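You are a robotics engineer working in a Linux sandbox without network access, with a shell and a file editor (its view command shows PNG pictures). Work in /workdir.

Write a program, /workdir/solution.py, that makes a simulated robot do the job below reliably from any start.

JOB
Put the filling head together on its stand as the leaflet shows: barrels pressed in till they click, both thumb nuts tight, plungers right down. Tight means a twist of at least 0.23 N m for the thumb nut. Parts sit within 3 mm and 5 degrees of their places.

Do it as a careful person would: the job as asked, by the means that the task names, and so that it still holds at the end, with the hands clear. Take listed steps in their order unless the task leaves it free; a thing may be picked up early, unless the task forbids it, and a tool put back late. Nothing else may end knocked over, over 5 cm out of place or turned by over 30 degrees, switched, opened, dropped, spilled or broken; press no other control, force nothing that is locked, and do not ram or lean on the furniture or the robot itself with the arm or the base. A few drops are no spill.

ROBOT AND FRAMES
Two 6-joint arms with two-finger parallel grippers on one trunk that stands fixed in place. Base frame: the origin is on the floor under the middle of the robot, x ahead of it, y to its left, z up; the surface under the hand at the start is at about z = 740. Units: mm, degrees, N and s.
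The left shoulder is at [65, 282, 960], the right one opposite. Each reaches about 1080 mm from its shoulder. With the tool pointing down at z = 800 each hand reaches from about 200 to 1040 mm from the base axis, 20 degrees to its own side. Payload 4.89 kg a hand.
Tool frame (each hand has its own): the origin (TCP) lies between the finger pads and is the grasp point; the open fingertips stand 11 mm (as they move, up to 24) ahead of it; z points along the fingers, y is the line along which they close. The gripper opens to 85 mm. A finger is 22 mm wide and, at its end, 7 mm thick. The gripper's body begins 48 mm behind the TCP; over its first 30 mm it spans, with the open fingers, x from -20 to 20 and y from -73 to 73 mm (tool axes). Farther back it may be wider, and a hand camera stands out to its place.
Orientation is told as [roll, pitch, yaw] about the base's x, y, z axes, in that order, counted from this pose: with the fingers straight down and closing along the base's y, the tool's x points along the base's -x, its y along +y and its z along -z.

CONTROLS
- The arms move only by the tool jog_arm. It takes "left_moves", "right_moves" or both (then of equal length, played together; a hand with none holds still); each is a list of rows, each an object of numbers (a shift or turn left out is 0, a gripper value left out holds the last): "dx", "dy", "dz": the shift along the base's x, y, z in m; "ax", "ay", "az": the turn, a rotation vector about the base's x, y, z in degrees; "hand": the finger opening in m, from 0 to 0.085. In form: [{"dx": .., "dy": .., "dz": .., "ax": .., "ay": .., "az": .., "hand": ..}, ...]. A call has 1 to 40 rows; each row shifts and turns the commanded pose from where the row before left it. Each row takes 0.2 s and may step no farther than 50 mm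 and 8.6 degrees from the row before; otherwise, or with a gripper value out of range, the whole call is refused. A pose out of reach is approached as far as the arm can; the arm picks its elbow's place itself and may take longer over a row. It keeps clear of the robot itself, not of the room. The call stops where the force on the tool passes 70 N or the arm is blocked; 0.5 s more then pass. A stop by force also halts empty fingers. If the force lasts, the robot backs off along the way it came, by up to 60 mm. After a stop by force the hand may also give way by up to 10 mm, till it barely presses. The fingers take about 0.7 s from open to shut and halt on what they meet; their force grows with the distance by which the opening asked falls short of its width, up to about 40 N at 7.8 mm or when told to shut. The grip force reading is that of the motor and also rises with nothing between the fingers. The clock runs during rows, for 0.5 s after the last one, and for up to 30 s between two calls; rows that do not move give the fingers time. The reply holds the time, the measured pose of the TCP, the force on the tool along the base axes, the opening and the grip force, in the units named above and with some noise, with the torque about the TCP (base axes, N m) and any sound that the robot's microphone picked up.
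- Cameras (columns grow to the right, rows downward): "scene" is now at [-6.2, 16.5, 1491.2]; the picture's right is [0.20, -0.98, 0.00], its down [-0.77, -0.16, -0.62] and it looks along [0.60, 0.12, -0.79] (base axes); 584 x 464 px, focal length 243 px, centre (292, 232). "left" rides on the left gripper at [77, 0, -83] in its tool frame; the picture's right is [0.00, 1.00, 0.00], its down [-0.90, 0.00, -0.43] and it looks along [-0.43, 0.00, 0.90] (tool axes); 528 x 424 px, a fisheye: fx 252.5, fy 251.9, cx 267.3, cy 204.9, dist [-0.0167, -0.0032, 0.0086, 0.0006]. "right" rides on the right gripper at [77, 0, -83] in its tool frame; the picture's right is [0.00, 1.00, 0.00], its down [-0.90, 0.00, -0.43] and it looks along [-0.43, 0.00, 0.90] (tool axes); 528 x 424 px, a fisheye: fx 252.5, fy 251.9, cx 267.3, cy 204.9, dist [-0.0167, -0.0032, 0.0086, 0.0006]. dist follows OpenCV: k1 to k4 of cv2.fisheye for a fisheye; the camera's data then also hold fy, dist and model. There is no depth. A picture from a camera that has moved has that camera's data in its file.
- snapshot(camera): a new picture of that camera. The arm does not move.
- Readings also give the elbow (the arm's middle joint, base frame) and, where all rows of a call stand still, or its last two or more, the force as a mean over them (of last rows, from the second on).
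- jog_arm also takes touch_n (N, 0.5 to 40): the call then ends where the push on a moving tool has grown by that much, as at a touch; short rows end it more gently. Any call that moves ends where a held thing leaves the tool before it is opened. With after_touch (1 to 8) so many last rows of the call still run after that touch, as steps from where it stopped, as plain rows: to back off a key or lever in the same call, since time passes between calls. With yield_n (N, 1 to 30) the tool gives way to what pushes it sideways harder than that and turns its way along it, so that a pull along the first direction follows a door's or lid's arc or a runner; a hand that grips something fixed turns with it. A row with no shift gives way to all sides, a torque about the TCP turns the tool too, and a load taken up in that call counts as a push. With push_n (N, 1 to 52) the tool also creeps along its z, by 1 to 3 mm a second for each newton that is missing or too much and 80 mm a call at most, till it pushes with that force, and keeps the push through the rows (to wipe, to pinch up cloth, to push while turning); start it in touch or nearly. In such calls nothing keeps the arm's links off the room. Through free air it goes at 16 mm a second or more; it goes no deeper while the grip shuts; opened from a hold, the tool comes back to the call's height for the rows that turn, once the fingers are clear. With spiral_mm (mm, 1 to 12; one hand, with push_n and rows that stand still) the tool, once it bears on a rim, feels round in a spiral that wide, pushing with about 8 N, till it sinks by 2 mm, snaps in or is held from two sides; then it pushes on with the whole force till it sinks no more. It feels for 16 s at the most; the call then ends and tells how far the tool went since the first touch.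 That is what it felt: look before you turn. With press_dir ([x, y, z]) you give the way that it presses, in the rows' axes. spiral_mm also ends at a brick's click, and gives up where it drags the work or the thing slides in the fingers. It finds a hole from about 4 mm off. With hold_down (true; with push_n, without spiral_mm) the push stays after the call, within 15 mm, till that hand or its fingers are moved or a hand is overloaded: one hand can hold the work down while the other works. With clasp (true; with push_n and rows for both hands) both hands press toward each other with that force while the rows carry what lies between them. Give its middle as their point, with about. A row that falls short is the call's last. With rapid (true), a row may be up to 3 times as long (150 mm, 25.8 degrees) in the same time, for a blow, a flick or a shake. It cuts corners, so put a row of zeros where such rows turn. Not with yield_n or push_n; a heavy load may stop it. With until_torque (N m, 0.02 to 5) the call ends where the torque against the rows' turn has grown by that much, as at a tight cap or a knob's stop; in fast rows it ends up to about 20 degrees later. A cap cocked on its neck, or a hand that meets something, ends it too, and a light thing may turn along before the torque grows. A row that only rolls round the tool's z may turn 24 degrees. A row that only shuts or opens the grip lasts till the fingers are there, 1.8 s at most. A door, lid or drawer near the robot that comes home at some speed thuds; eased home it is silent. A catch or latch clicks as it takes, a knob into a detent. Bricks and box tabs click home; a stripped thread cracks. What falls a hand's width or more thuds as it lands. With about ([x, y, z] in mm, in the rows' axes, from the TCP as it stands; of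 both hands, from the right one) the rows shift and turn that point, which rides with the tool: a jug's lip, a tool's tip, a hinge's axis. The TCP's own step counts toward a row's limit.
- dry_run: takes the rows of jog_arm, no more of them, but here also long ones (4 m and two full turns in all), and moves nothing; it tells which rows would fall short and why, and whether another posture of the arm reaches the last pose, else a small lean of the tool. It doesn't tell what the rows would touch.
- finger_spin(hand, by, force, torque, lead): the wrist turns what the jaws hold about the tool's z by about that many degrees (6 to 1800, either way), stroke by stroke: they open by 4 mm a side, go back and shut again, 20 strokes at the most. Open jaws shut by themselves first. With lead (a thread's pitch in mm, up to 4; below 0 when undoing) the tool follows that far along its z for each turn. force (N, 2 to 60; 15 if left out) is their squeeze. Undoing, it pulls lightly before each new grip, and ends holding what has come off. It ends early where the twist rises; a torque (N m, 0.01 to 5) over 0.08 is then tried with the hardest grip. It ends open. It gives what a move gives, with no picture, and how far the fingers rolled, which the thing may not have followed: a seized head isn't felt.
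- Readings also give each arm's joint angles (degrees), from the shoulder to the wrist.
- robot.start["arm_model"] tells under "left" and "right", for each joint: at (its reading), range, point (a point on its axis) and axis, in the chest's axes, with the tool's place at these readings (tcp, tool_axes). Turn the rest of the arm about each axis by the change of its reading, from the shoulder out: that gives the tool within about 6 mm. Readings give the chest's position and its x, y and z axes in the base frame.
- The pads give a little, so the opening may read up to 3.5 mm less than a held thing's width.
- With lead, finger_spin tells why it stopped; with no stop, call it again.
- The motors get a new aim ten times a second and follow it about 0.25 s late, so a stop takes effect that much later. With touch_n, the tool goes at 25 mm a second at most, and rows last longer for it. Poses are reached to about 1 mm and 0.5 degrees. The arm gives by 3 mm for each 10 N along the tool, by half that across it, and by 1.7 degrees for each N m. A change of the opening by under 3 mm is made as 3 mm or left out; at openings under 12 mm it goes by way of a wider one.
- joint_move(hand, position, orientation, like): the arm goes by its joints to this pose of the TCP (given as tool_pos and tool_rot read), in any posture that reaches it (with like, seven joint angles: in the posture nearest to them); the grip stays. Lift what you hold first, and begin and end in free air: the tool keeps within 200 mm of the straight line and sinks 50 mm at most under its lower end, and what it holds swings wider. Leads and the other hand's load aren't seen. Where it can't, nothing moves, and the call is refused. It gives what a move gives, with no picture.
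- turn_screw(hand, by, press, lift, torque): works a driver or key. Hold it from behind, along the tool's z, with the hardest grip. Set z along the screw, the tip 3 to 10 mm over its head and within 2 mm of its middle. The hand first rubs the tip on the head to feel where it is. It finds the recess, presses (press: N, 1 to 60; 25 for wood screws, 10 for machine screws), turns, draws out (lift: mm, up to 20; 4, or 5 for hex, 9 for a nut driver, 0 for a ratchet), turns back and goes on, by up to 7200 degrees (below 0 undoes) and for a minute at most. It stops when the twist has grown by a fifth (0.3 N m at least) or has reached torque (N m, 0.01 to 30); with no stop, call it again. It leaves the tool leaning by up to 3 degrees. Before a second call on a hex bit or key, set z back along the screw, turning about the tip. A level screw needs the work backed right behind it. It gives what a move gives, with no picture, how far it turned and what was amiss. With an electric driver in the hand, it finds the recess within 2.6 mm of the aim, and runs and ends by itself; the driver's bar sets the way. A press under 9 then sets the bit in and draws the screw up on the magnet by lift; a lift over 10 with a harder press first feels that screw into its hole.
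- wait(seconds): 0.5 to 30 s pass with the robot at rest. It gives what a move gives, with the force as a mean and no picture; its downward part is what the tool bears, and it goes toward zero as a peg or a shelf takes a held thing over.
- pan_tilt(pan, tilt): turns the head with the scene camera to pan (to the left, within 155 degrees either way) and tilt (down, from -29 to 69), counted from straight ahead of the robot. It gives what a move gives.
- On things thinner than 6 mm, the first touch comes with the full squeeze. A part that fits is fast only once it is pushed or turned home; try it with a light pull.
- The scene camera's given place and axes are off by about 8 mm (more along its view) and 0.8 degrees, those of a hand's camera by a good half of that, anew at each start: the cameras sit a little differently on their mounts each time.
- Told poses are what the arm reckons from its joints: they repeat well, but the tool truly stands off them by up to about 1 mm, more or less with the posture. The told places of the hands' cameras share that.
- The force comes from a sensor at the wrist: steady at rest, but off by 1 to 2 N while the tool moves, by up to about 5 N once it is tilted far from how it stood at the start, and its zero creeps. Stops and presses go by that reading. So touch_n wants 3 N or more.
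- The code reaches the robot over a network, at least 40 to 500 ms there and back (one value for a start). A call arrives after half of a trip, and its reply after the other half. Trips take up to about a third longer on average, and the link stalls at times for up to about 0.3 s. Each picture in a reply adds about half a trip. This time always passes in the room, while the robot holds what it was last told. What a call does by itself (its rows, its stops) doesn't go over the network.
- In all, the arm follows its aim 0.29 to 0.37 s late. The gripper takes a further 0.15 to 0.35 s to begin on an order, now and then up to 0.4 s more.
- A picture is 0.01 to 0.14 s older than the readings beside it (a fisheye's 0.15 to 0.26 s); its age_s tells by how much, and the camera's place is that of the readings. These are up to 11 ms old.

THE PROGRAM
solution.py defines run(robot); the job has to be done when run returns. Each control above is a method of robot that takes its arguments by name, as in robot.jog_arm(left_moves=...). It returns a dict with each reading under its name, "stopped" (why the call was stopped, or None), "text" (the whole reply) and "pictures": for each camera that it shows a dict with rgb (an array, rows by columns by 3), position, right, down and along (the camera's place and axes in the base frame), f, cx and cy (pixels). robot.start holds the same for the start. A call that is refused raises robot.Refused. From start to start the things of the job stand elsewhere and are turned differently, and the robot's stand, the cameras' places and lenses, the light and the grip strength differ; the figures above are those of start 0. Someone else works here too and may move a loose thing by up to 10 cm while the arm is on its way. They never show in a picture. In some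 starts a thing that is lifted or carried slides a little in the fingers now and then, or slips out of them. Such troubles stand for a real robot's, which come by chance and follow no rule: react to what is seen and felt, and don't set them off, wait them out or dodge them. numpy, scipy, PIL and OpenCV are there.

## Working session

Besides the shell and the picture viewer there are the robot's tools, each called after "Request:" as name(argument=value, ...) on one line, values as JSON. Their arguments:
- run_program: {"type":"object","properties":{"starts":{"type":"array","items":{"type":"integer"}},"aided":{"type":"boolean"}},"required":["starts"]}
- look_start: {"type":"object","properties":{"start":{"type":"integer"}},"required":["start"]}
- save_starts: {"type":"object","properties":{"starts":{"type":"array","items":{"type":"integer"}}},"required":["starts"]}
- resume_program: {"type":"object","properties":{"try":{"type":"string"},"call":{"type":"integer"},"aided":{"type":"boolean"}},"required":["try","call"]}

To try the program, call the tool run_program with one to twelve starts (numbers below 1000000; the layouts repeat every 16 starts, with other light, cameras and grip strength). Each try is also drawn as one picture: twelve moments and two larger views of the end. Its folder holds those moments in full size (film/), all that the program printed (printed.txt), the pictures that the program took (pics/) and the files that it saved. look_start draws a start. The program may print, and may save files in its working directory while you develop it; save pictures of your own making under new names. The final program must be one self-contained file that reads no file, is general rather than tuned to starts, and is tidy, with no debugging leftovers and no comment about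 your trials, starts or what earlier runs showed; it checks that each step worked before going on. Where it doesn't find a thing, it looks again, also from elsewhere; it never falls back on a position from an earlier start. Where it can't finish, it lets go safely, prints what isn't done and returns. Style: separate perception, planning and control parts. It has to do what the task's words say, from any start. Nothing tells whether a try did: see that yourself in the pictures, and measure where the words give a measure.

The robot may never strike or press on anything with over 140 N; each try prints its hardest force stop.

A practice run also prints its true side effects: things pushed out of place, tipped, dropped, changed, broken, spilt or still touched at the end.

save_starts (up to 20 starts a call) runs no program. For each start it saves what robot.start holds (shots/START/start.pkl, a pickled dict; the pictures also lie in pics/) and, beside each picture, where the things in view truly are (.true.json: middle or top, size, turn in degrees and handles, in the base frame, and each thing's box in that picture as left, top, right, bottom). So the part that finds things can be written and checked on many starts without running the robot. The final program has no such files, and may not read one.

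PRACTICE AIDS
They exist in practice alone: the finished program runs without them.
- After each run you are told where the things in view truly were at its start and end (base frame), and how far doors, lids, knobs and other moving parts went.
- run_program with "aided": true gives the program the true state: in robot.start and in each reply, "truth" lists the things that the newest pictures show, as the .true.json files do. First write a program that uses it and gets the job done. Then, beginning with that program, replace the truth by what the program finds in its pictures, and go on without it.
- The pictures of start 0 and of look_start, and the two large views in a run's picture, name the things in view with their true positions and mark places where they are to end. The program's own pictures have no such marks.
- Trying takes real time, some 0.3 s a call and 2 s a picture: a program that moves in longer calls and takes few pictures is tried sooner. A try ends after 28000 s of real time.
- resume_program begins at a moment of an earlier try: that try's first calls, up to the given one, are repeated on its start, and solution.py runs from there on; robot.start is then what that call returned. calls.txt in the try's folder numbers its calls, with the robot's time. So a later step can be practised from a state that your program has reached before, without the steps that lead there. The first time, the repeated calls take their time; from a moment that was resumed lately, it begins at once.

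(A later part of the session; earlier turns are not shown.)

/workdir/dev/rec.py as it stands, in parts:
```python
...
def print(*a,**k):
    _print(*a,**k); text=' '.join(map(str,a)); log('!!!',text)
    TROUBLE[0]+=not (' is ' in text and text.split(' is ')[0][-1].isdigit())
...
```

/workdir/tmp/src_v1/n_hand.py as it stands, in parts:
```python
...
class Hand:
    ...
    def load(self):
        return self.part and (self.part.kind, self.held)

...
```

```bash
cd /workdir; ls; ls src dev; grep -n -i "plate" solution.py | head -120; ls runs/020_start1023 runs/020_start1023/film
```

```text
__pycache__
dev
log.txt
pics
runs
shots
solution.py
src
start0
tmp
dev:
base0.py
build.py
collect.py
drop.py
ed.py
exp_base.py
fitgeo.py
gr.py
knock.py
lib.py
mk_cases.py
mock.py
mont.py
ortho.py
par.sh
parbg.sh
pk.py
rec.py
replay.py
t_again.py
t_cal.py
t_cases.py
t_coarse.py
t_grip.py
t_held.py
t_margin.py
t_moved.py
t_parts.py
t_plan.py
t_seat.py
tc.sh
tri.py
v_bad.py
v_crops.py
v_survey.py

src:
a_math.py
b_models.py
c_camera.py
d_station.py
e_parts.py
k_arm.py
l_space.py
m_grips.py
n_hand.py
o_job.py
1:"""Puts the filling head together on its stand: nozzles, barrels, guide plate, thumb nuts, plungers.
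262:PLATE_REST = Pose([-120, 0, 20])
274:PEG_PLATE = Shape([block(10, 215, 18, 78, 0, 4)] + [post(x, y, 7.6, z, 18) for x, y, z in PEGS], [])
277:LANDMARKS = [STAND, NOZZLE_RACK, PEG_PLATE, PLUNGER_RACK]
346:PLATE = Kind(
347:    "guide plate", [block(0, 0, 18, 108, -4, 4)], painted=1,
358:KINDS = [NOZZLE, BARREL, PLATE, NUT, PLUNGER]
359:RACKED = {BARREL: [peg + 40 * Z for peg in PEGS], PLATE: [PLATE_REST.p],
566:        rgb = cv2.medianBlur(self.rgb, 5) if kind is PLATE else self.rgb
582:        if kind is PLATE:
695:    tops = [solid for solid in FIXED_SOLIDS + [Box(PLATE_REST, [18, 108, 4])] if solid.half[:2].prod() > 900]
1024:    Only the plate is heavy enough to push the tall parts aside.
1029:    firm = [solid for solid in sight.hiders if sight.kind is not PLATE or isinstance(solid, Box)]
1129:        """Poses of the plate, best first: the hull is full along them and empty round them, and both ends are borne."""
1151:def fit_plate(evidence, bar, table):
1152:    """The fit of the plate, however it leans, that lies about along this bar; None if the colour doesn't."""
1153:    coarse = Sight(evidence, Box(bar, [32, PLATE.size + 35, 32]), 6.5)
1161:    level = Pose(np.r_[pose.p[:2], table + PLATE.body.half[2]], axes_from(Z, pose.R[:, 1]))
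1233:    if kind is PLATE:
1236:            fit = fit_plate(evidence.of(showing(views, bar.p, 5)), bar, scene.table)
1578:def plate_grips(kind, flipped):
1579:    """Grips across the plate: square and deep, or with the fingertips just over its lowest edge, however it leans."""
1621:    families = (body_grips, fetching_grips) if kind.round else (plate_grips,)
1867:                                for contact in product((20, 12, 6, 4), {False, part.kind is PLATE}))
2101:CLICK_FORCES, SEATING_FORCES = (22.0, 35.0), {PLATE: 8.0, PLUNGER: 14.0}
2123:        self.plate_fell = False
2235:        for kind in (PLATE, PLUNGER, NOZZLE, BARREL, NUT):
2450:        """Looks whether what a barrel or the plate has to go onto has been knocked out of true."""
2452:                 and (kind, part.kind) in ((PLATE, BARREL), (BARREL, NOZZLE)) and (kind is PLATE or part.seat == index)]
2468:        A plate that fell may have knocked the barrels, so they are inspected once it lies clear of them.
2474:        wary = kind is PLATE and self.plate_fell and not begun
2476:            self.plate_fell = False
2499:                self.plate_fell |= part.kind is PLATE
runs/020_start1023:
calls.txt
film
film.png
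pics
printed.txt
solution.py

runs/020_start1023/film:
00_0s.png
01_26s.png
02_57s.png
03_116s.png
04_161s.png
05_205s.png
06_281s.png
07_358s.png
08_442s.png
09_614s.png
10_869s.png
11_1031s.png
```

View /workdir/runs/020_start1023/film.png

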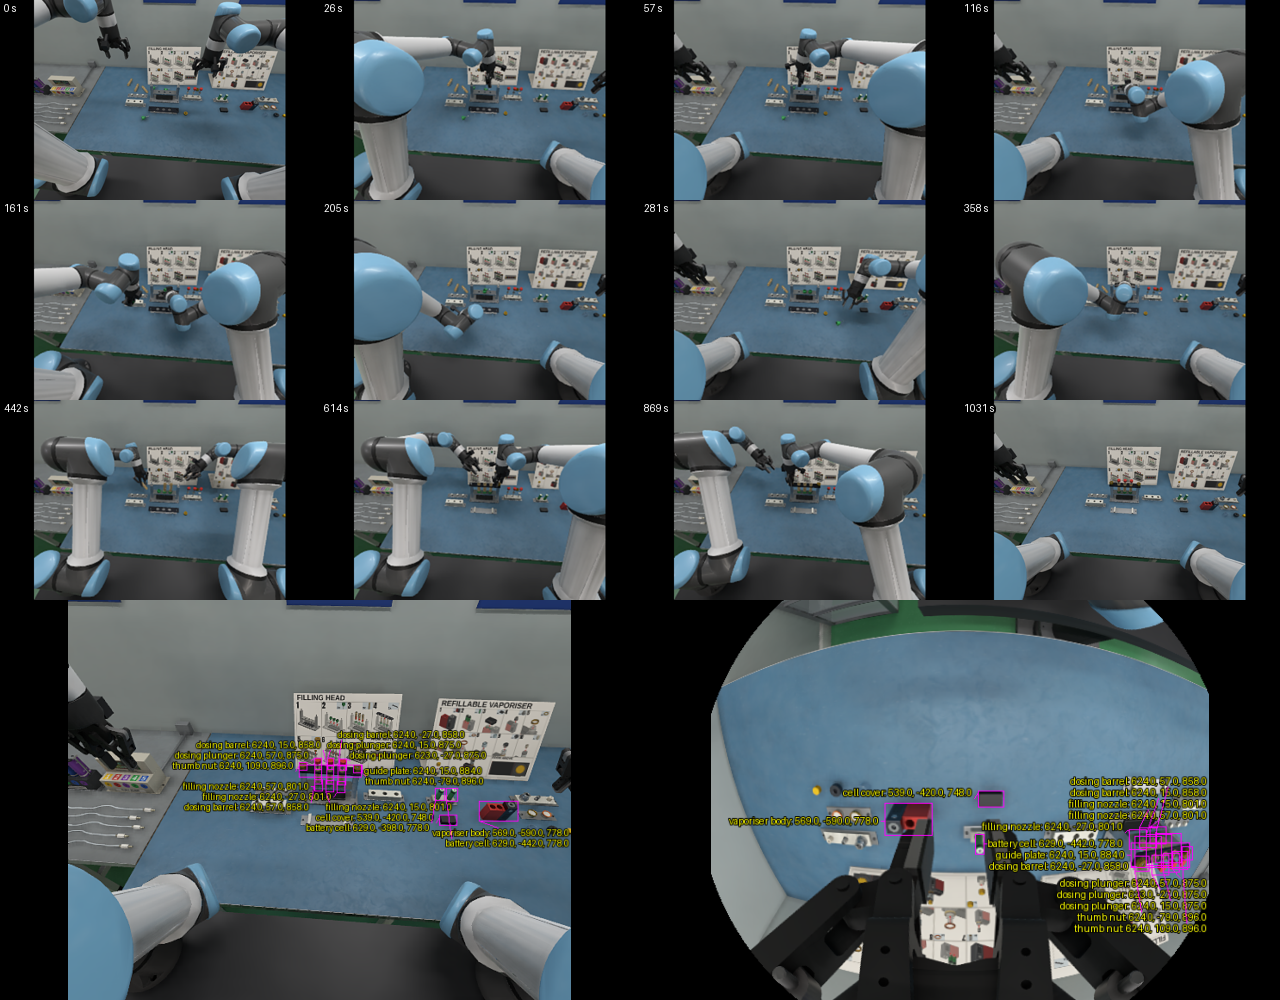

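```bash
cd /workdir; sed -n 255,365p solution.py
```

```text
TABLE_HEIGHT = 740.0

# The station's frame stands on the table under the middle hole of the shelf, with x to the rear.
HOLE_YS = (0, -42, 42)
STUD_YS = (-94, 94)
SHELF_TOP, POST_TOP, STUD_TOP = 72, 140, 164
PLATE_REST = Pose([-120, 0, 20])
PEGS = [np.array([10, 215 + y, 4]) for y in (-44, 0, 44)]
PLUNGER_SLOTS = [np.array([10, -215 + y, 6]) for y in (-44, 0, 44)]

# Solids, and the rims of the holes in them as flat discs.
Shape = namedtuple("Shape", "solids holes")
STAND = Shape(
    [block(0, 0, 45, 112, 0, 10), block(0, 0, 20, 84, 62, SHELF_TOP)]
    + [block(0, y, 12, 10, 10, POST_TOP) for y in STUD_YS] + [post(0, y, 4, POST_TOP, STUD_TOP) for y in STUD_YS],
    [post(0, y, 6.7, SHELF_TOP, SHELF_TOP) for y in HOLE_YS])
NOZZLE_RACK = Shape([block(-80, 215, 18, 78, 0, 3), block(-80, 215, 16, 62, 3, 46)],
                    [post(-80, 215 + y, 6.5, 46, 46) for y in (-44, 0, 44)])
PEG_PLATE = Shape([block(10, 215, 18, 78, 0, 4)] + [post(x, y, 7.6, z, 18) for x, y, z in PEGS], [])
PLUNGER_RACK = Shape([block(10, -215, 18, 78, 0, 3), block(10, -215, 16, 62, 3, 26)],
                     [post(x, y, 8.6, 26, 26) for x, y, _ in PLUNGER_SLOTS])
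LANDMARKS = [STAND, NOZZLE_RACK, PEG_PLATE, PLUNGER_RACK]
FIXED_SOLIDS = ([solid for fixture in LANDMARKS for solid in fixture.solids]
                + [block(0, 0, 25, 64, 10, 16), block(-120, 0, 22, 95, 0, 3)]
                + [block(-120, y, 18, 5, 3, 16) for y in (-66, 66)])

LEAFLET_HALF_WIDTH, LEAFLET_HALF_DEPTH, LEAFLET_HEIGHT = 210, 96.5, 265


def leaf(side):
    """One of the two leaves of a tent card that stands about its frame's origin and faces along -x."""
    lean = np.degrees(np.arctan2(LEAFLET_HALF_DEPTH, LEAFLET_HEIGHT))
    half = [1, LEAFLET_HALF_WIDTH, np.hypot(LEAFLET_HALF_DEPTH, LEAFLET_HEIGHT) / 2]
    return Box(Pose([side * (LEAFLET_HALF_DEPTH / 2 - 1), 0, LEAFLET_HEIGHT / 2], turn(-side * lean * Y)), half)


LEAFLET = Shape([leaf(-1), leaf(1)], [])


class Kind:
    """A kind of part. Its frame lies at its middle, with z up as it sits in the filling head.

    solids: the first is the body that is gripped; so many as painted tells have the kind's colour.
    looks: its shape as its edges show in a picture, which chamfers make slimmer.
    tilts: those of its axis in which it rests on a table; layings: those in which it may be let go there.
    seats: its places in the station's frame; entry: how far over its seat it first meets a rim.
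    """

    def __init__(self, name, solids, painted, looks, tilts, layings, seats, entry):
        self.name, self.solids, self.painted, self.looks = name, solids, solids[:painted], looks
        self.tilts, self.layings = tilts, layings
        self.seats, self.entry = [np.array(seat, float) for seat in seats], entry
        self.body = solids[0]
        self.round, self.reversible = isinstance(self.body, Cylinder), len(solids) == 1
        self.width, self.size = 2 * self.body.half[0], self.body.half.max()
        self.grain = self.body.half.prod() ** (1 / 3) / 6
        self.skin = np.vstack([solid.skin(5) for solid in solids])
        for hole in looks.holes:
            self.skin = self.skin[norm((self.skin - hole.pose.p)[:, :2]) > hole.half[0] + 0.5]
        self.reach = self.skin[:, 2].max()
        self.foot = min(solid.pose.p[2] - solid.half[2] for solid in self.painted) * Z
        self.blob = np.average([solid.pose.p for solid in self.painted], axis=0,
                               weights=[solid.half[0] * solid.half[2] for solid in self.painted])

    def height(self, axes):
        """How far its middle stands above its lowest point."""
        return -(self.skin @ axes[2]).min()

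    def righted(self, pose):
        """Where its middle would be, were it set upright on its foot."""
        return pose.to_world(self.foot * np.sign(pose.axis[2])) - self.foot


def turned(*sections):
    """The solids of a round part, from its sections (radius, bottom, top)."""
    return [post(0, 0, *section) for section in sections]


def rims(radius, heights, ys=(0,)):
    return [post(0, y, radius, z, z) for y in ys for z in heights]


NOZZLE = Kind(
    "nozzle", turned((14, 11, 27), (6, 1, 11), (3.5, -3, 1), (1.5, -27, -3)), painted=3,
    looks=Shape(turned((13.5, 11.2, 27), (5.8, 1, 11.2), (1.5, -26.5, 1)), []),
    tilts=(89.5, 72, 180), layings=(89.5, 55, 180), seats=[(0, y, 61) for y in HOLE_YS], entry=38)
BARREL = Kind(
    "barrel", turned((11, -40, 40)), painted=1,
    looks=Shape(turned((11, -39.5, 39.5)), []),
    tilts=(90, 0), layings=(90, 0), seats=[(0, y, 118) for y in HOLE_YS], entry=10)
PLATE = Kind(
    "guide plate", [block(0, 0, 18, 108, -4, 4)], painted=1,
    looks=Shape([block(0, 0, 18, 108, -3, 3)], rims(11.5, [-3, 3], HOLE_YS) + rims(4.4, [-3, 3], STUD_YS)),
    tilts=(0,), layings=(0, 20, -20, 40, -40), seats=[(0, 0, POST_TOP + 4)], entry=24)
NUT = Kind(
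    "thumb nut", turned((14, -3, 8.5), (8.5, -8.5, -3)), painted=2,
    looks=Shape(turned((13.5, -3.5, 9), (8.5, -8.3, -3.5)), rims(4.2, [-8.3, 9])),
    tilts=(0, 180, 90), layings=(0, 90, 180), seats=[(0, y, POST_TOP + 16.5) for y in STUD_YS], entry=16)
PLUNGER = Kind(
    "plunger", turned((11, 43, 57), (3, -41, 43), (8, 6, 11), (8, -57, -41)), painted=1,
    looks=Shape(turned((10.3, 43.2, 57.5), (3, -41, 43.2), (8, 6.5, 11.5), (8.2, -54.8, -41)), []),
    tilts=(88.3,), layings=(88.3, 60), seats=[(0, y, 135) for y in HOLE_YS], entry=80)
KINDS = [NOZZLE, BARREL, PLATE, NUT, PLUNGER]
RACKED = {BARREL: [peg + 40 * Z for peg in PEGS], PLATE: [PLATE_REST.p],
          PLUNGER: [slot + 57 * Z for slot in PLUNGER_SLOTS]}


class Part:
    """One part: where it is believed to be, and the number of the seat in which it is fitted."""
```

```bash
cd /workdir; sed -n 1560,1900p solution.py
```

```text
    """The tool in the frame of a part whose axis it grips across, pointing toward the part's x.

    slant: the angle between the fingers and the part's downward axis.
    bite: how far the pads' leading corner reaches past that axis; low: the height of their lower corner.
    """
    sine, cosine = np.sin(np.radians(slant)), np.cos(np.radians(slant))
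    along = np.array([sine, 0, -cosine])
    tip = np.array([bite - PAD_HALF_WIDTH * abs(cosine), 0, low + PAD_HALF_WIDTH * sine])
    return Pose(tip - fingertip(width) * along, axes_from(along, -Y if flipped else Y))


def contact_length(solid, held):
    """Over what length of its axis the pads touch this solid of a part that has that pose in the tool."""
    x, _, z = held.to_world(solid.pose.p + np.outer(spread(solid.half[2], 0.5), Z)).T
    tip = fingertip(2 * solid.half[0])
    return 0.5 * np.sum((np.abs(x) < PAD_HALF_WIDTH) & (z < tip) & (z > tip - PAD_LENGTH))


def plate_grips(kind, flipped):
    """Grips across the plate: square and deep, or with the fingertips just over its lowest edge, however it leans."""
    for aside, roll in product((0, -30, 30, -70, 70, -100, 100), range(-90, 91, 6)):
        axes = turn(roll * Y)
        width, lowest = np.ptp(kind.skin @ axes[:, 0]), -kind.height(axes)
        leaning = [(lowest + 1.3, 2), (lowest + 3, 3)] if abs(roll) < 60 else [(-3, 2), (4, 2)]
        for low, cost in leaning if roll else [(-11.5, 0), (-7, 1.5), (-2.7, 2.5)]:
            tool = Pose(aside * Y, axes @ turn(90 * Z)) * slanted(width, 0, PAD_HALF_WIDTH, low, flipped)
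            yield Grip(tool, width, roll == 0 and abs(aside) < 50, cost + abs(aside) / 20 + abs(roll) / 30)


def body_grips(kind, flipped):
    """Grips on the body of a round part: along its axis, and across it at a slant."""
    from_above, *from_aside = {NOZZLE: (12.5, 12.5, 16, 7), BARREL: (14, 4, -8, 16, -20, 26, -34),
                               NUT: (-4.5, -7.5, -10, -11.5, -2), PLUNGER: (38, 38, 43)}[kind]
    yield Grip(slanted(kind.width, 0, PAD_HALF_WIDTH, from_above, flipped), kind.width, True, 0)
    for slant, shallow, low in product(SLANTS, (0, 3, kind.width / 2 - 5), from_aside):
        tool = slanted(kind.width, slant, kind.width / 2 - 1.3 - shallow, low, flipped)
        contact = contact_length(kind.body, tool.inverse())
        cost = min(abs(slant - 50) / 15, 3) + 0.4 * shallow + max(0, 14 - contact) / 4 + abs(low - from_aside[0]) / 30
        if contact >= 6:
            yield Grip(tool, kind.width, slant <= 65 and shallow <= 3 and kind is not NUT, cost)


def fetching_grips(kind, flipped):
    """Grips that only serve to get a round part out of a tight place: by its thin places, from below, by its ends."""
    thin = {NOZZLE: [(12, 90, -12.5), (12, 105, -12), (12, 120, -11)],
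            PLUNGER: [(16, 90, -7), (16, 60, 0), (16, 120, -6), (16, 90, -67), (16, 60, -60), (16, 120, -63)]}
    for (width, slant, low), bite in product(thin.get(kind, []), (9, 6, 4)):
        yield Grip(slanted(width, slant, bite, low, flipped), width, False, 4.5 + (9 - bite) / 2)
    for top, slant, aside in product({NOZZLE: (25, 18), NUT: (7, 2)}.get(kind, []), (180, 162, 145), (0, 5)):
        low = top - 2 * PAD_HALF_WIDTH * np.sin(np.radians(slant))
        yield Grip(slanted(kind.width, slant, PAD_HALF_WIDTH - aside, low, flipped), kind.width, False, 5 + aside / 4)
    ends = {NOZZLE: (11, 27, -7.3), BARREL: (-40, 40, 9.3, 7, 4.5), NUT: (-8.5, 8.5, 9, 2), PLUNGER: (0, 0)}
    low, high, *bites = ends[kind]
    for bite, aside in product(bites, (0, -4, 4, -8, 8)):
        tool = Pose([bite - fingertip(high - low), aside, (low + high) / 2], axes_from(X, -Z if flipped else Z))
        yield Grip(tool, high - low, False, 5 + abs(aside) / 8 - abs(bite) / 8)


@lru_cache(maxsize=None)
def grips(kind):
    """All grips for a kind of part; fits tells whether it can be fitted to the head when held so."""
    families = (body_grips, fetching_grips) if kind.round else (plate_grips,)
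    return [grip for flipped in (False, True) for family in families for grip in family(kind, flipped)
            if not near(PALM_SOLIDS + MOUNTED_SOLIDS, grip.tool.to_local(kind.skin), 6)]


def aspects(kind, pose):
    """The frames that the part could as well be given, by its symmetry, with x about as far down as it goes."""
    ends = [pose, pose.nudged([0, 0, 0, 180, 0, 0])] if kind.reversible else [pose]
    if not kind.round:
        return [(end, 0.0) for end in ends]
    if abs(pose.axis[2]) > 0.8:
        return [(Pose(end.p, axes_from(end.axis, heading(yaw))), 0.0) for end in ends for yaw in range(0, 360, 15)]
    level = [Pose(end.p, axes_from(end.axis, cross(Z, end.axis))) for end in ends]
    return [(end.nudged([0, 0, 0, 0, 0, spin]), abs(spin) / 8) for end in level for spin in SPINS]


def cheapest(searches):
    """The cost and the result of the best of many searches, or None.

    Each search yields its cost so far with None as it works, and at last its whole cost with its result.
    """
    queue = [(0.0, index, None, search) for index, search in enumerate(searches)]
    while queue:
        cost, index, result, search = heapq.heappop(queue)
        if result is not None:
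            return cost, result
        step = next(search, None)
        if step is not None:
            heapq.heappush(queue, (step[0], index, step[1], search))
    return None


def crowding(gap):
    """The cost of a tight place; none from 6 mm on."""
    return 12 / (min(gap, 6) + 1) - 12 / 7


def strain(arm, tool):
    """The cost of a pose that brings a joint close to its limit, or the wrist close to the robot's body."""
    joints, limbs = arm.posture(tool)
    margin = np.abs(arm.limits - joints[:, None]).min()
    return max(0, 16 - margin) / 4 + max(0, 260 - min(end[0] for _, end, _ in limbs[1:])) / 10


def way_out(space, tool, opening, enough):
    """The gap and the shift of the best short move of the empty hand away from a part."""
    best = -np.inf, None
    for shift in 45 * unit([-tool.axis, Z, Z - tool.axis]):
        if best[0] < enough - 0.2:
            best = max(best, (space.gap_along(tool, shift, opening, enough), shift), key=lambda option: option[0])
    return best


def slips_through(space, part, shifts):
    """Whether the part can be at each of these shifts from where it lies."""
    cloud = part_cloud(part.kind)
    least = space.body_gap(cloud, part.pose, 0.5) - 0.8
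    return all(space.body_gap(cloud, part.pose.shifted(shift), 1) > least for shift in shifts)


def plan_lift(space, part, tool, width):
    """The shifts that take a gripped part out of where it lies, or None."""
    if abs(part.pose.axis[2]) > 0.9:
        return [45 * Z]
    for aside in [0 * Z] + [reach * heading(yaw) + 2 * Z for reach in (8, 16, 28) for yaw in range(0, 360, 45)]:
        stops = [share * aside for share in (0.5, 1)] + [aside + rise * Z for rise in range(4, 41, 6)]
        gaps = (space.gap(tool.shifted(stop), width, None, 1) for stop in stops)
        if slips_through(space, part, stops) and all(gap > 0 for gap in gaps):
            return [aside, 40 * Z] if norm(aside) else [40 * Z]
    return None


def search_push(space, hand, part, shift, axes, depth, in_hole):
    """A search (see cheapest) for how to push a part with the shut fingertips, from behind or in its middle hole.

    They reach so far below its top.
    """
    cost = angle(axes[:, 2], -Z) / 10 + 4 / depth + in_hole
    yield cost, None
    ahead, skin = unit(shift), part.pose.to_world(part.kind.skin)
    middle = np.r_[part.pose.to_world(part.kind.blob)[:2], skin[:, 2].max() - depth]
    tool = Pose(middle - axes @ [-np.sign(axes[2, 0].round(2)) * PAD_HALF_WIDTH, 0, fingertip(0)], axes)
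    rear = np.max((middle - skin[np.abs((skin - middle) @ cross(ahead, Z)) < 14]) @ ahead)
    for behind in [0] if in_hole else rear + np.arange(10, 40, 2):
        if not near(finger_solids(0), tool.to_local(skin + behind * ahead), 2.5):
            break
    else:
        return
    tool, stroke, gap = tool.shifted(-behind * ahead), shift + 4 * ahead, 6
    for start, way in ((tool, stroke), (tool.shifted(-Z), 45 * Z), (tool.shifted(stroke), 45 * Z)):
        gap = space.gap_along(start, way, 0, gap)
        if gap < TIGHTEST:
            return
    yield cost + crowding(gap) + strain(space.arm, tool), Push(hand, part, tool, stroke)


def search_pick(space, hand, part, grip, tool, cost):
    """A search (see cheapest) for how to come to this grip and leave with the part."""
    cost += grip.cost + max(0, angle(tool.axis, -Z) - 35) / 12
    yield cost, None
    shut = space.gap(tool, grip.width, None, 6)
    if shut < TIGHTEST:
        return
    cost += strain(space.arm, tool)
    yield cost + crowding(shut), None
    best = TIGHTEST, None, None
    for opening in sorted({min(grip.width + extra, WIDEST) for extra in (16, 10, 6)}, reverse=True):
        gap = space.gap(tool, opening, None, min(shut, (opening - grip.width) / 2))
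        if gap > best[0]:
            gap, approach = way_out(space, tool, opening, gap)
            best = max(best, (gap, opening, approach), key=lambda option: option[0])
    if best[1]:
        yield cost + crowding(best[0]), None
        lift = plan_lift(space, part, tool, grip.width)
        if lift:
            yield cost + crowding(best[0]) + len(lift) - 1, Pick(hand, part, grip, tool, *best[1:], lift)


def search_placement(space, tool, width, short, rise, cost):
    """A search (see cheapest) for how to come down from so high and let go, so far short of this pose."""
    yield cost, None
    end, opening = tool.shifted(short * Z), min(width + RELEASE, WIDEST)
    gap = space.gap(end, opening, None, 6)
    if gap >= TIGHTEST:
        cost += strain(space.arm, end)
        yield cost + crowding(gap), None
        gap, retreat = way_out(space, end, opening, space.gap_along(end, rise * Z, width, gap))
        if gap >= TIGHTEST:
            yield cost + crowding(gap), Placement(end, short, retreat)


def twist(arm, tool):
    """The cost of a tool that doesn't face the way that comes easiest to the arm."""
    facing = tool.axis if angle(tool.axis, -Z) > 15 else -tool.R[:, 0]
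    return abs(wrap(bearing(facing) - bearing(tool.p - arm.base) / 2)) / 90


def best_placement(space, kind, held, seat, near_to=None):
    """The cost and the best way to put a part, held so, into the seat; None if there is none."""
    def search(yaw, short):
        tool = seat.nudged([0, 0, 0, 0, 0, yaw]) * held.inverse()
        cost = norm(rotvec(tool.R @ near_to.R.T)) / 10 if near_to else twist(space.arm, tool)
        return search_placement(space, tool, kind.width, short, kind.entry + 12, cost + short / 5 + 4 * (short > 8))

    return cheapest(search(yaw, short) for yaw in range(0, 360, 15 if kind.round else 180)
                    for short in ((2, 5, 8, NOZZLE_GUIDED) if kind is NOZZLE else (0,)))


def laying_axes(kind, tilt, held):
    """The axes that a part, held so, can be given on the table at this tilt, with the hand above it."""
    ends = [np.eye(3), turn(180 * X)][:1 + kind.reversible]
    spins = (0, 180) if kind.round and tilt > 0 else (0,)
    options = [turn(tilt * Y) @ end @ turn(spin * Z) for end in ends for spin in spins]
    return [turn(yaw * Z) @ axes for axes in options if (axes @ held.R.T)[2, 2] < -0.35 for yaw in range(0, 360, 30)]


@lru_cache(maxsize=None)
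def laying_cost(kind, grip):
    """The cost of a grip for laying the part out: none if it allows the best laying, most if only that on its head."""
    points = hand_cloud(round(min(grip.width + RELEASE, WIDEST))).points.reshape(-1, 3)
    for rank, tilt in enumerate(kind.layings):
        for axes in laying_axes(kind, tilt, grip.tool.inverse())[::12]:
            if (Pose(kind.height(axes) * Z, axes) * grip.tool).to_world(points)[:, 2].min() > 0:
                return 10 * min(rank, 1) + 10 * (tilt == 180)
    return 30


class Planner:
    """Chooses the hand, the part and the grip for the next move, given the scene and where the hands are."""

    def __init__(self, scene, hands):
        self.scene, self.hands = scene, hands
        self.failed = []

    def other(self, hand):
        return self.hands[hand is self.hands[0]]

    def space(self, hand, without=(), clearance=0.8, parked=False, shunned=()):
        """The hand's space; the other arm is taken where it is, or where it will be once it has made way."""
        other = self.other(hand)
        solids = arm_hull(other.arm, other.park if parked else other.pose) + self.scene.obstacles(without)
        return Space(hand.arm, solids + list(shunned), self.scene.table + clearance)

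    def crowded(self, hand, poses):
        """Whether the other arm is in the way of any of these poses."""
        other = self.other(hand)
        space = Space(hand.arm, arm_hull(other.arm, other.pose), 0)
        return any(space.gap(pose, hand.opening, hand.load, 25, slack=0) < 25 for pose in poses)

    def _pick_searches(self, hand, part, only_fitting):
        space = self.space(hand, [part], parked=True)
        across = -hand.sign * self.scene.station.to_local(part.pose.p)[1]
        cost = 0.3 * hand.parked + norm(part.pose.p - hand.arm.base) / 400 + max(0, across) / 200
        frames = aspects(part.kind, part.pose)
        for grip in grips(part.kind):
            for frame, spin in frames if grip.fits or not only_fitting else []:
                tool = frame * grip.tool
                if tool.axis[2] < -0.42:
                    tried = sum(norm(tool.p - old.p) < 6 and abs(tool.axis @ old.axis) > 0.99 for old in self.failed)
                    extra = spin + 3 * tried + (0 if only_fitting else laying_cost(part.kind, grip))
                    yield space, search_pick(space, hand, part, grip, tool, cost + extra)

    def fitting(self, parts, seat, placements):
        """The cost and the best pick from which one of the parts can go straight to the seat, or None.

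        The placements that are worked out on the way are kept, by hand and grip, in the given dict.
        """
        def search(space, picking):
            for cost, pick in picking:
                yield cost, None
                if pick:
                    key = pick.hand, pick.grip
                    if key not in placements:
                        placements[key] = best_placement(space, pick.part.kind, pick.grip.tool.inverse(), seat)
                    if placements[key]:
                        yield cost + placements[key][0], pick

        return cheapest(search(*entry) for hand in self.hands for part in parts
                        for entry in self._pick_searches(hand, part, True))

    def any_pick(self, parts):
        """The cost and the best pick of one of the parts, whatever the grip, or None."""
        return cheapest(picking for hand in self.hands for part in parts
                        for _, picking in self._pick_searches(hand, part, False))

    def next_pick(self, parts, seat):
        """The pick to make, and whether its part goes to the seat or is only laid out on the open table."""
        direct = self.fitting(parts, seat, {})
        indirect = None if direct and direct[0] < 8 else self.any_pick(parts)
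        if direct and (not indirect or direct[0] < indirect[0] + 4):
            return direct[1], True
        if not indirect:
            skin = np.vstack([part.pose.to_world(part.kind.skin) for part in parts])
            indirect = self.any_pick([other for other in self.scene.parts
                                      if other.seat is None and other not in parts and near(other.solids, skin, 45)])
        return indirect and (indirect[1], False)

    def push(self, parts):
        """The cost and the best way to push one of the parts to where it can be gripped, or None."""
        def search(part, shift):
            cost, spaces = norm(shift) / 30, [self.space(hand, [part], parked=True) for hand in self.hands]
            yield cost, None
            if slips_through(spaces[0], part, np.outer(np.linspace(0.1, 1, 10), shift)):
                stances = [hand_axes(bearing(shift) + yaw, lean) for yaw in range(0, 360, 90) for lean in PUSHING_LEANS]
                best = cheapest(search_push(space, hand, part, shift, axes, *contact)
                                for space, hand in zip(spaces, self.hands) for axes in stances
                                for contact in product((20, 12, 6, 4), {False, part.kind is PLATE}))
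                with part.supposed_at(part.pose.shifted(shift)):
                    after = best and self.any_pick([part])
                if after:
                    yield cost + best[0] + after[0] / 2, best[1]

        return cheapest(search(part, reach * heading(yaw))
                        for part in parts for reach in (20, 45, 80, 130) for yaw in range(0, 360, 30))

    def open_places(self, part):
        """The costs and places on the table where there is room for the part."""
        scene, solids = self.scene, self.scene.obstacles([part])
        spots = grid(np.arange(-310, 100, 35), np.arange(-400, 401, 50), [0])
        spots = spots[np.all((spots[:, :2] > scene.bounds[0] + 110) & (spots[:, :2] < scene.bounds[1] - 110), axis=1)]
        places = scene.station.to_world(spots)
        rooms = np.min([solid.distance(places + 10 * Z) for solid in solids], axis=0) - part.kind.skin.max()
        costs = (norm(places - part.pose.p) / 200 + np.maximum(0, 70 - rooms) / 15
                 + np.maximum(0, spots[:, 0] + 200) / 60 + np.maximum(0, 400 - places[:, 0]) / 40)
        return [(cost, place) for cost, place, room in zip(costs, places, rooms) if room > 25]

    def laying_out(self, hand, seat):
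        """How to lay the held part on the open table: if it can be, so that it can go from there to the seat."""
        part, kind, placements, trials = hand.part, hand.part.kind, {}, iter(range(12))
        space, places = self.space(hand, [part], clearance=-3, parked=True), self.open_places(part)

        def search(cost, place, axes, short, onward):
            pose = Pose(place + kind.height(axes) * Z, axes)
            tool = pose * hand.held.inverse()
            cost += twist(hand.arm, tool) / 2 + 3 * abs(pose.axis[0] + 0.3)
            for cost, placement in search_placement(space, tool, hand.width, short, 40, cost):
                yield cost, None
                if placement and not onward:
                    yield cost, placement
                elif placement and next(trials, None) is not None:
```

```bash
cd /workdir; ls runs/020_start1023/pics | grep png | tr '\n' ' '; echo; grep -n "snapshot" runs/020_start1023/calls.txt | awk '{print $1,$2,$3,$4,$5}' | tr '\n' ';' | head -c 5000; echo; ls runs/003_start0/pics | grep png | tr '\n' ' '; cat dev/mont.py; cat shots/0/pics/*scene*.true.json | python3 -c "
import json,sys
d=json.load(sys.stdin)
for t in (d if isinstance(d,list) else d.get('things',[])):
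    if 'plate' in json.dumps(t): print(t)"
```

```text
000_left.png 000_right.png 000_scene.png 004_left.png 007_left.png 009_left.png 012_left.png 015_left.png 017_left.png 020_left.png 024_right.png 026_right.png 029_right.png 031_right.png 034_right.png 036_right.png 039_right.png 042_right.png 049_right.png 051_left.png 056_right.png 057_left.png 060_left.png 072_left.png 075_right.png 077_left.png 081_left.png 087_left.png 090_right.png 095_left.png 096_right.png 099_right.png 110_right.png 113_right.png 115_right.png 117_right.png 123_right.png 126_left.png 130_right.png 131_left.png 134_left.png 141_left.png 143_right.png 150_left.png 151_right.png 153_left.png 159_left.png 160_right.png 166_left.png 167_right.png 170_left.png 176_left.png 177_right.png 182_left.png 184_right.png 187_left.png 193_left.png 196_right.png 201_left.png 202_right.png 204_right.png 211_right.png 213_left.png 221_right.png 222_left.png 224_right.png 230_right.png 233_left.png 241_right.png 242_left.png 244_right.png 249_right.png 251_left.png 258_right.png 259_left.png 261_right.png 266_right.png 267_left.png 274_right.png 275_left.png 277_right.png 283_right.png 285_left.png 292_right.png 294_left.png 
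3:3 8.9 s snapshot ;5:5 12.2 s snapshot ;7:7 15.8 s snapshot ;9:9 20.3 s snapshot ;11:11 26.2 s snapshot ;13:13 30.4 s snapshot ;15:15 33.1 s snapshot ;18:18 40.0 s snapshot ;20:20 43.3 s snapshot ;22:22 46.7 s snapshot ;24:24 51.2 s snapshot ;26:26 57.2 s snapshot ;28:28 61.3 s snapshot ;30:30 64.0 s snapshot ;32:32 100.5 s snapshot ;37:37 116.4 s snapshot ;39:39 121.1 s snapshot ;43:43 132.6 s snapshot ;44:44 132.9 s snapshot ;46:46 140.6 s snapshot ;55:55 173.6 s snapshot ;57:57 180.0 s snapshot ;59:59 185.1 s snapshot ;62:62 198.5 s snapshot ;67:67 214.2 s snapshot ;69:69 218.9 s snapshot ;73:73 230.8 s snapshot ;74:74 231.1 s snapshot ;77:77 240.9 s snapshot ;86:86 271.7 s snapshot ;88:88 281.3 s snapshot ;90:90 286.7 s snapshot ;92:92 296.1 s snapshot ;97:97 311.5 s snapshot ;99:99 316.0 s snapshot ;103:103 327.9 s snapshot ;104:104 328.2 s snapshot ;106:106 335.0 s snapshot ;112:112 357.8 s snapshot ;114:114 362.7 s snapshot ;120:120 377.5 s snapshot ;121:121 377.8 s snapshot ;123:123 388.6 s snapshot ;128:128 406.9 s snapshot ;129:129 407.2 s snapshot ;134:134 419.2 s snapshot ;135:135 419.6 s snapshot ;138:138 432.7 s snapshot ;143:143 449.4 s snapshot ;144:144 449.8 s snapshot ;149:149 462.0 s snapshot ;151:151 463.9 s snapshot ;153:153 472.7 s snapshot ;159:159 494.6 s snapshot ;161:161 499.9 s snapshot ;166:166 513.0 s snapshot ;167:167 513.4 s snapshot ;169:169 518.6 s snapshot ;175:175 538.5 s snapshot ;177:177 543.8 s snapshot ;183:183 691.0 s snapshot ;184:184 691.3 s snapshot ;186:186 700.0 s snapshot ;192:192 719.5 s snapshot ;194:194 724.2 s snapshot ;200:200 873.3 s snapshot ;201:201 873.6 s snapshot ;203:203 883.3 s snapshot ;208:208 898.2 s snapshot ;210:210 900.5 s snapshot ;216:216 920.1 s snapshot ;217:217 920.6 s snapshot ;219:219 928.1 s snapshot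 ;224:224 944.2 s snapshot ;225:225 944.6 s snapshot ;231:231 963.8 s snapshot ;232:232 964.3 s snapshot ;234:234 972.1 s snapshot ;240:240 994.7 s snapshot ;242:242 999.0 s snapshot ;248:248 1018.7 s snapshot ;250:250 1020.9 s snapshot ;
000_left.png 000_right.png 000_scene.png 004_left.png 006_left.png 009_left.png 013_left.png 015_left.png 018_left.png 022_left.png 024_left.png 027_left.png 030_left.png 033_left.png 036_left.png 038_left.png 042_left.png 045_left.png 048_left.png 050_left.png 057_right.png 059_right.png 062_right.png 065_right.png 068_right.png 071_right.png import cv2,numpy as np,sys,glob,os
# usage: mont.py out cols scale crop(x0,y0,x1,y1|-) files...
out,cols,sc,crop=sys.argv[1],int(sys.argv[2]),float(sys.argv[3]),sys.argv[4]
ims=[]
for f in sys.argv[5:]:
    im=cv2.imread(f)
    if crop!='-':
        x0,y0,x1,y1=map(int,crop.split(',')); im=im[y0:y1,x0:x1]
    im=cv2.resize(im,None,fx=sc,fy=sc,interpolation=cv2.INTER_CUBIC)
    cv2.putText(im,os.path.basename(f)[:-4],(5,20),0,0.7,(0,255,255),2)
    ims.append(im)
h=max(i.shape[0] for i in ims); w=max(i.shape[1] for i in ims)
ims=[cv2.copyMakeBorder(i,0,h-i.shape[0],0,w-i.shape[1],0) for i in ims]
while len(ims)%cols: ims.append(np.zeros_like(ims[0]))
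cv2.imwrite(out,np.vstack([np.hstack(ims[i:i+cols]) for i in range(0,len(ims),cols)]))
{'name': 'guide plate', 'centre': [504.0, 65.0, 760.0], 'size': [216.0, 36.0, 8.0], 'yaw': -90.0, 'tilt': 0, 'foot_top_z': [756.0, 764.0], 'box': [277, 238, 337, 257]}
```

```bash
cd /workdir; P=runs/020_start1023/pics; python3 dev/mont.py tmp/plate_sym.png 3 1.0 - $P/007_left.png $P/026_right.png $P/177_right.png $P/184_right.png $P/187_left.png $P/193_left.png $P/196_right.png $P/201_left.png $P/294_left.png; P=runs/003_start0/pics; python3 dev/mont.py tmp/leaf.png 6 0.5 - $P/0[0-9][0-9]_left.png $P/0[5-7][0-9]_right.png
```

```text
(no output)
```

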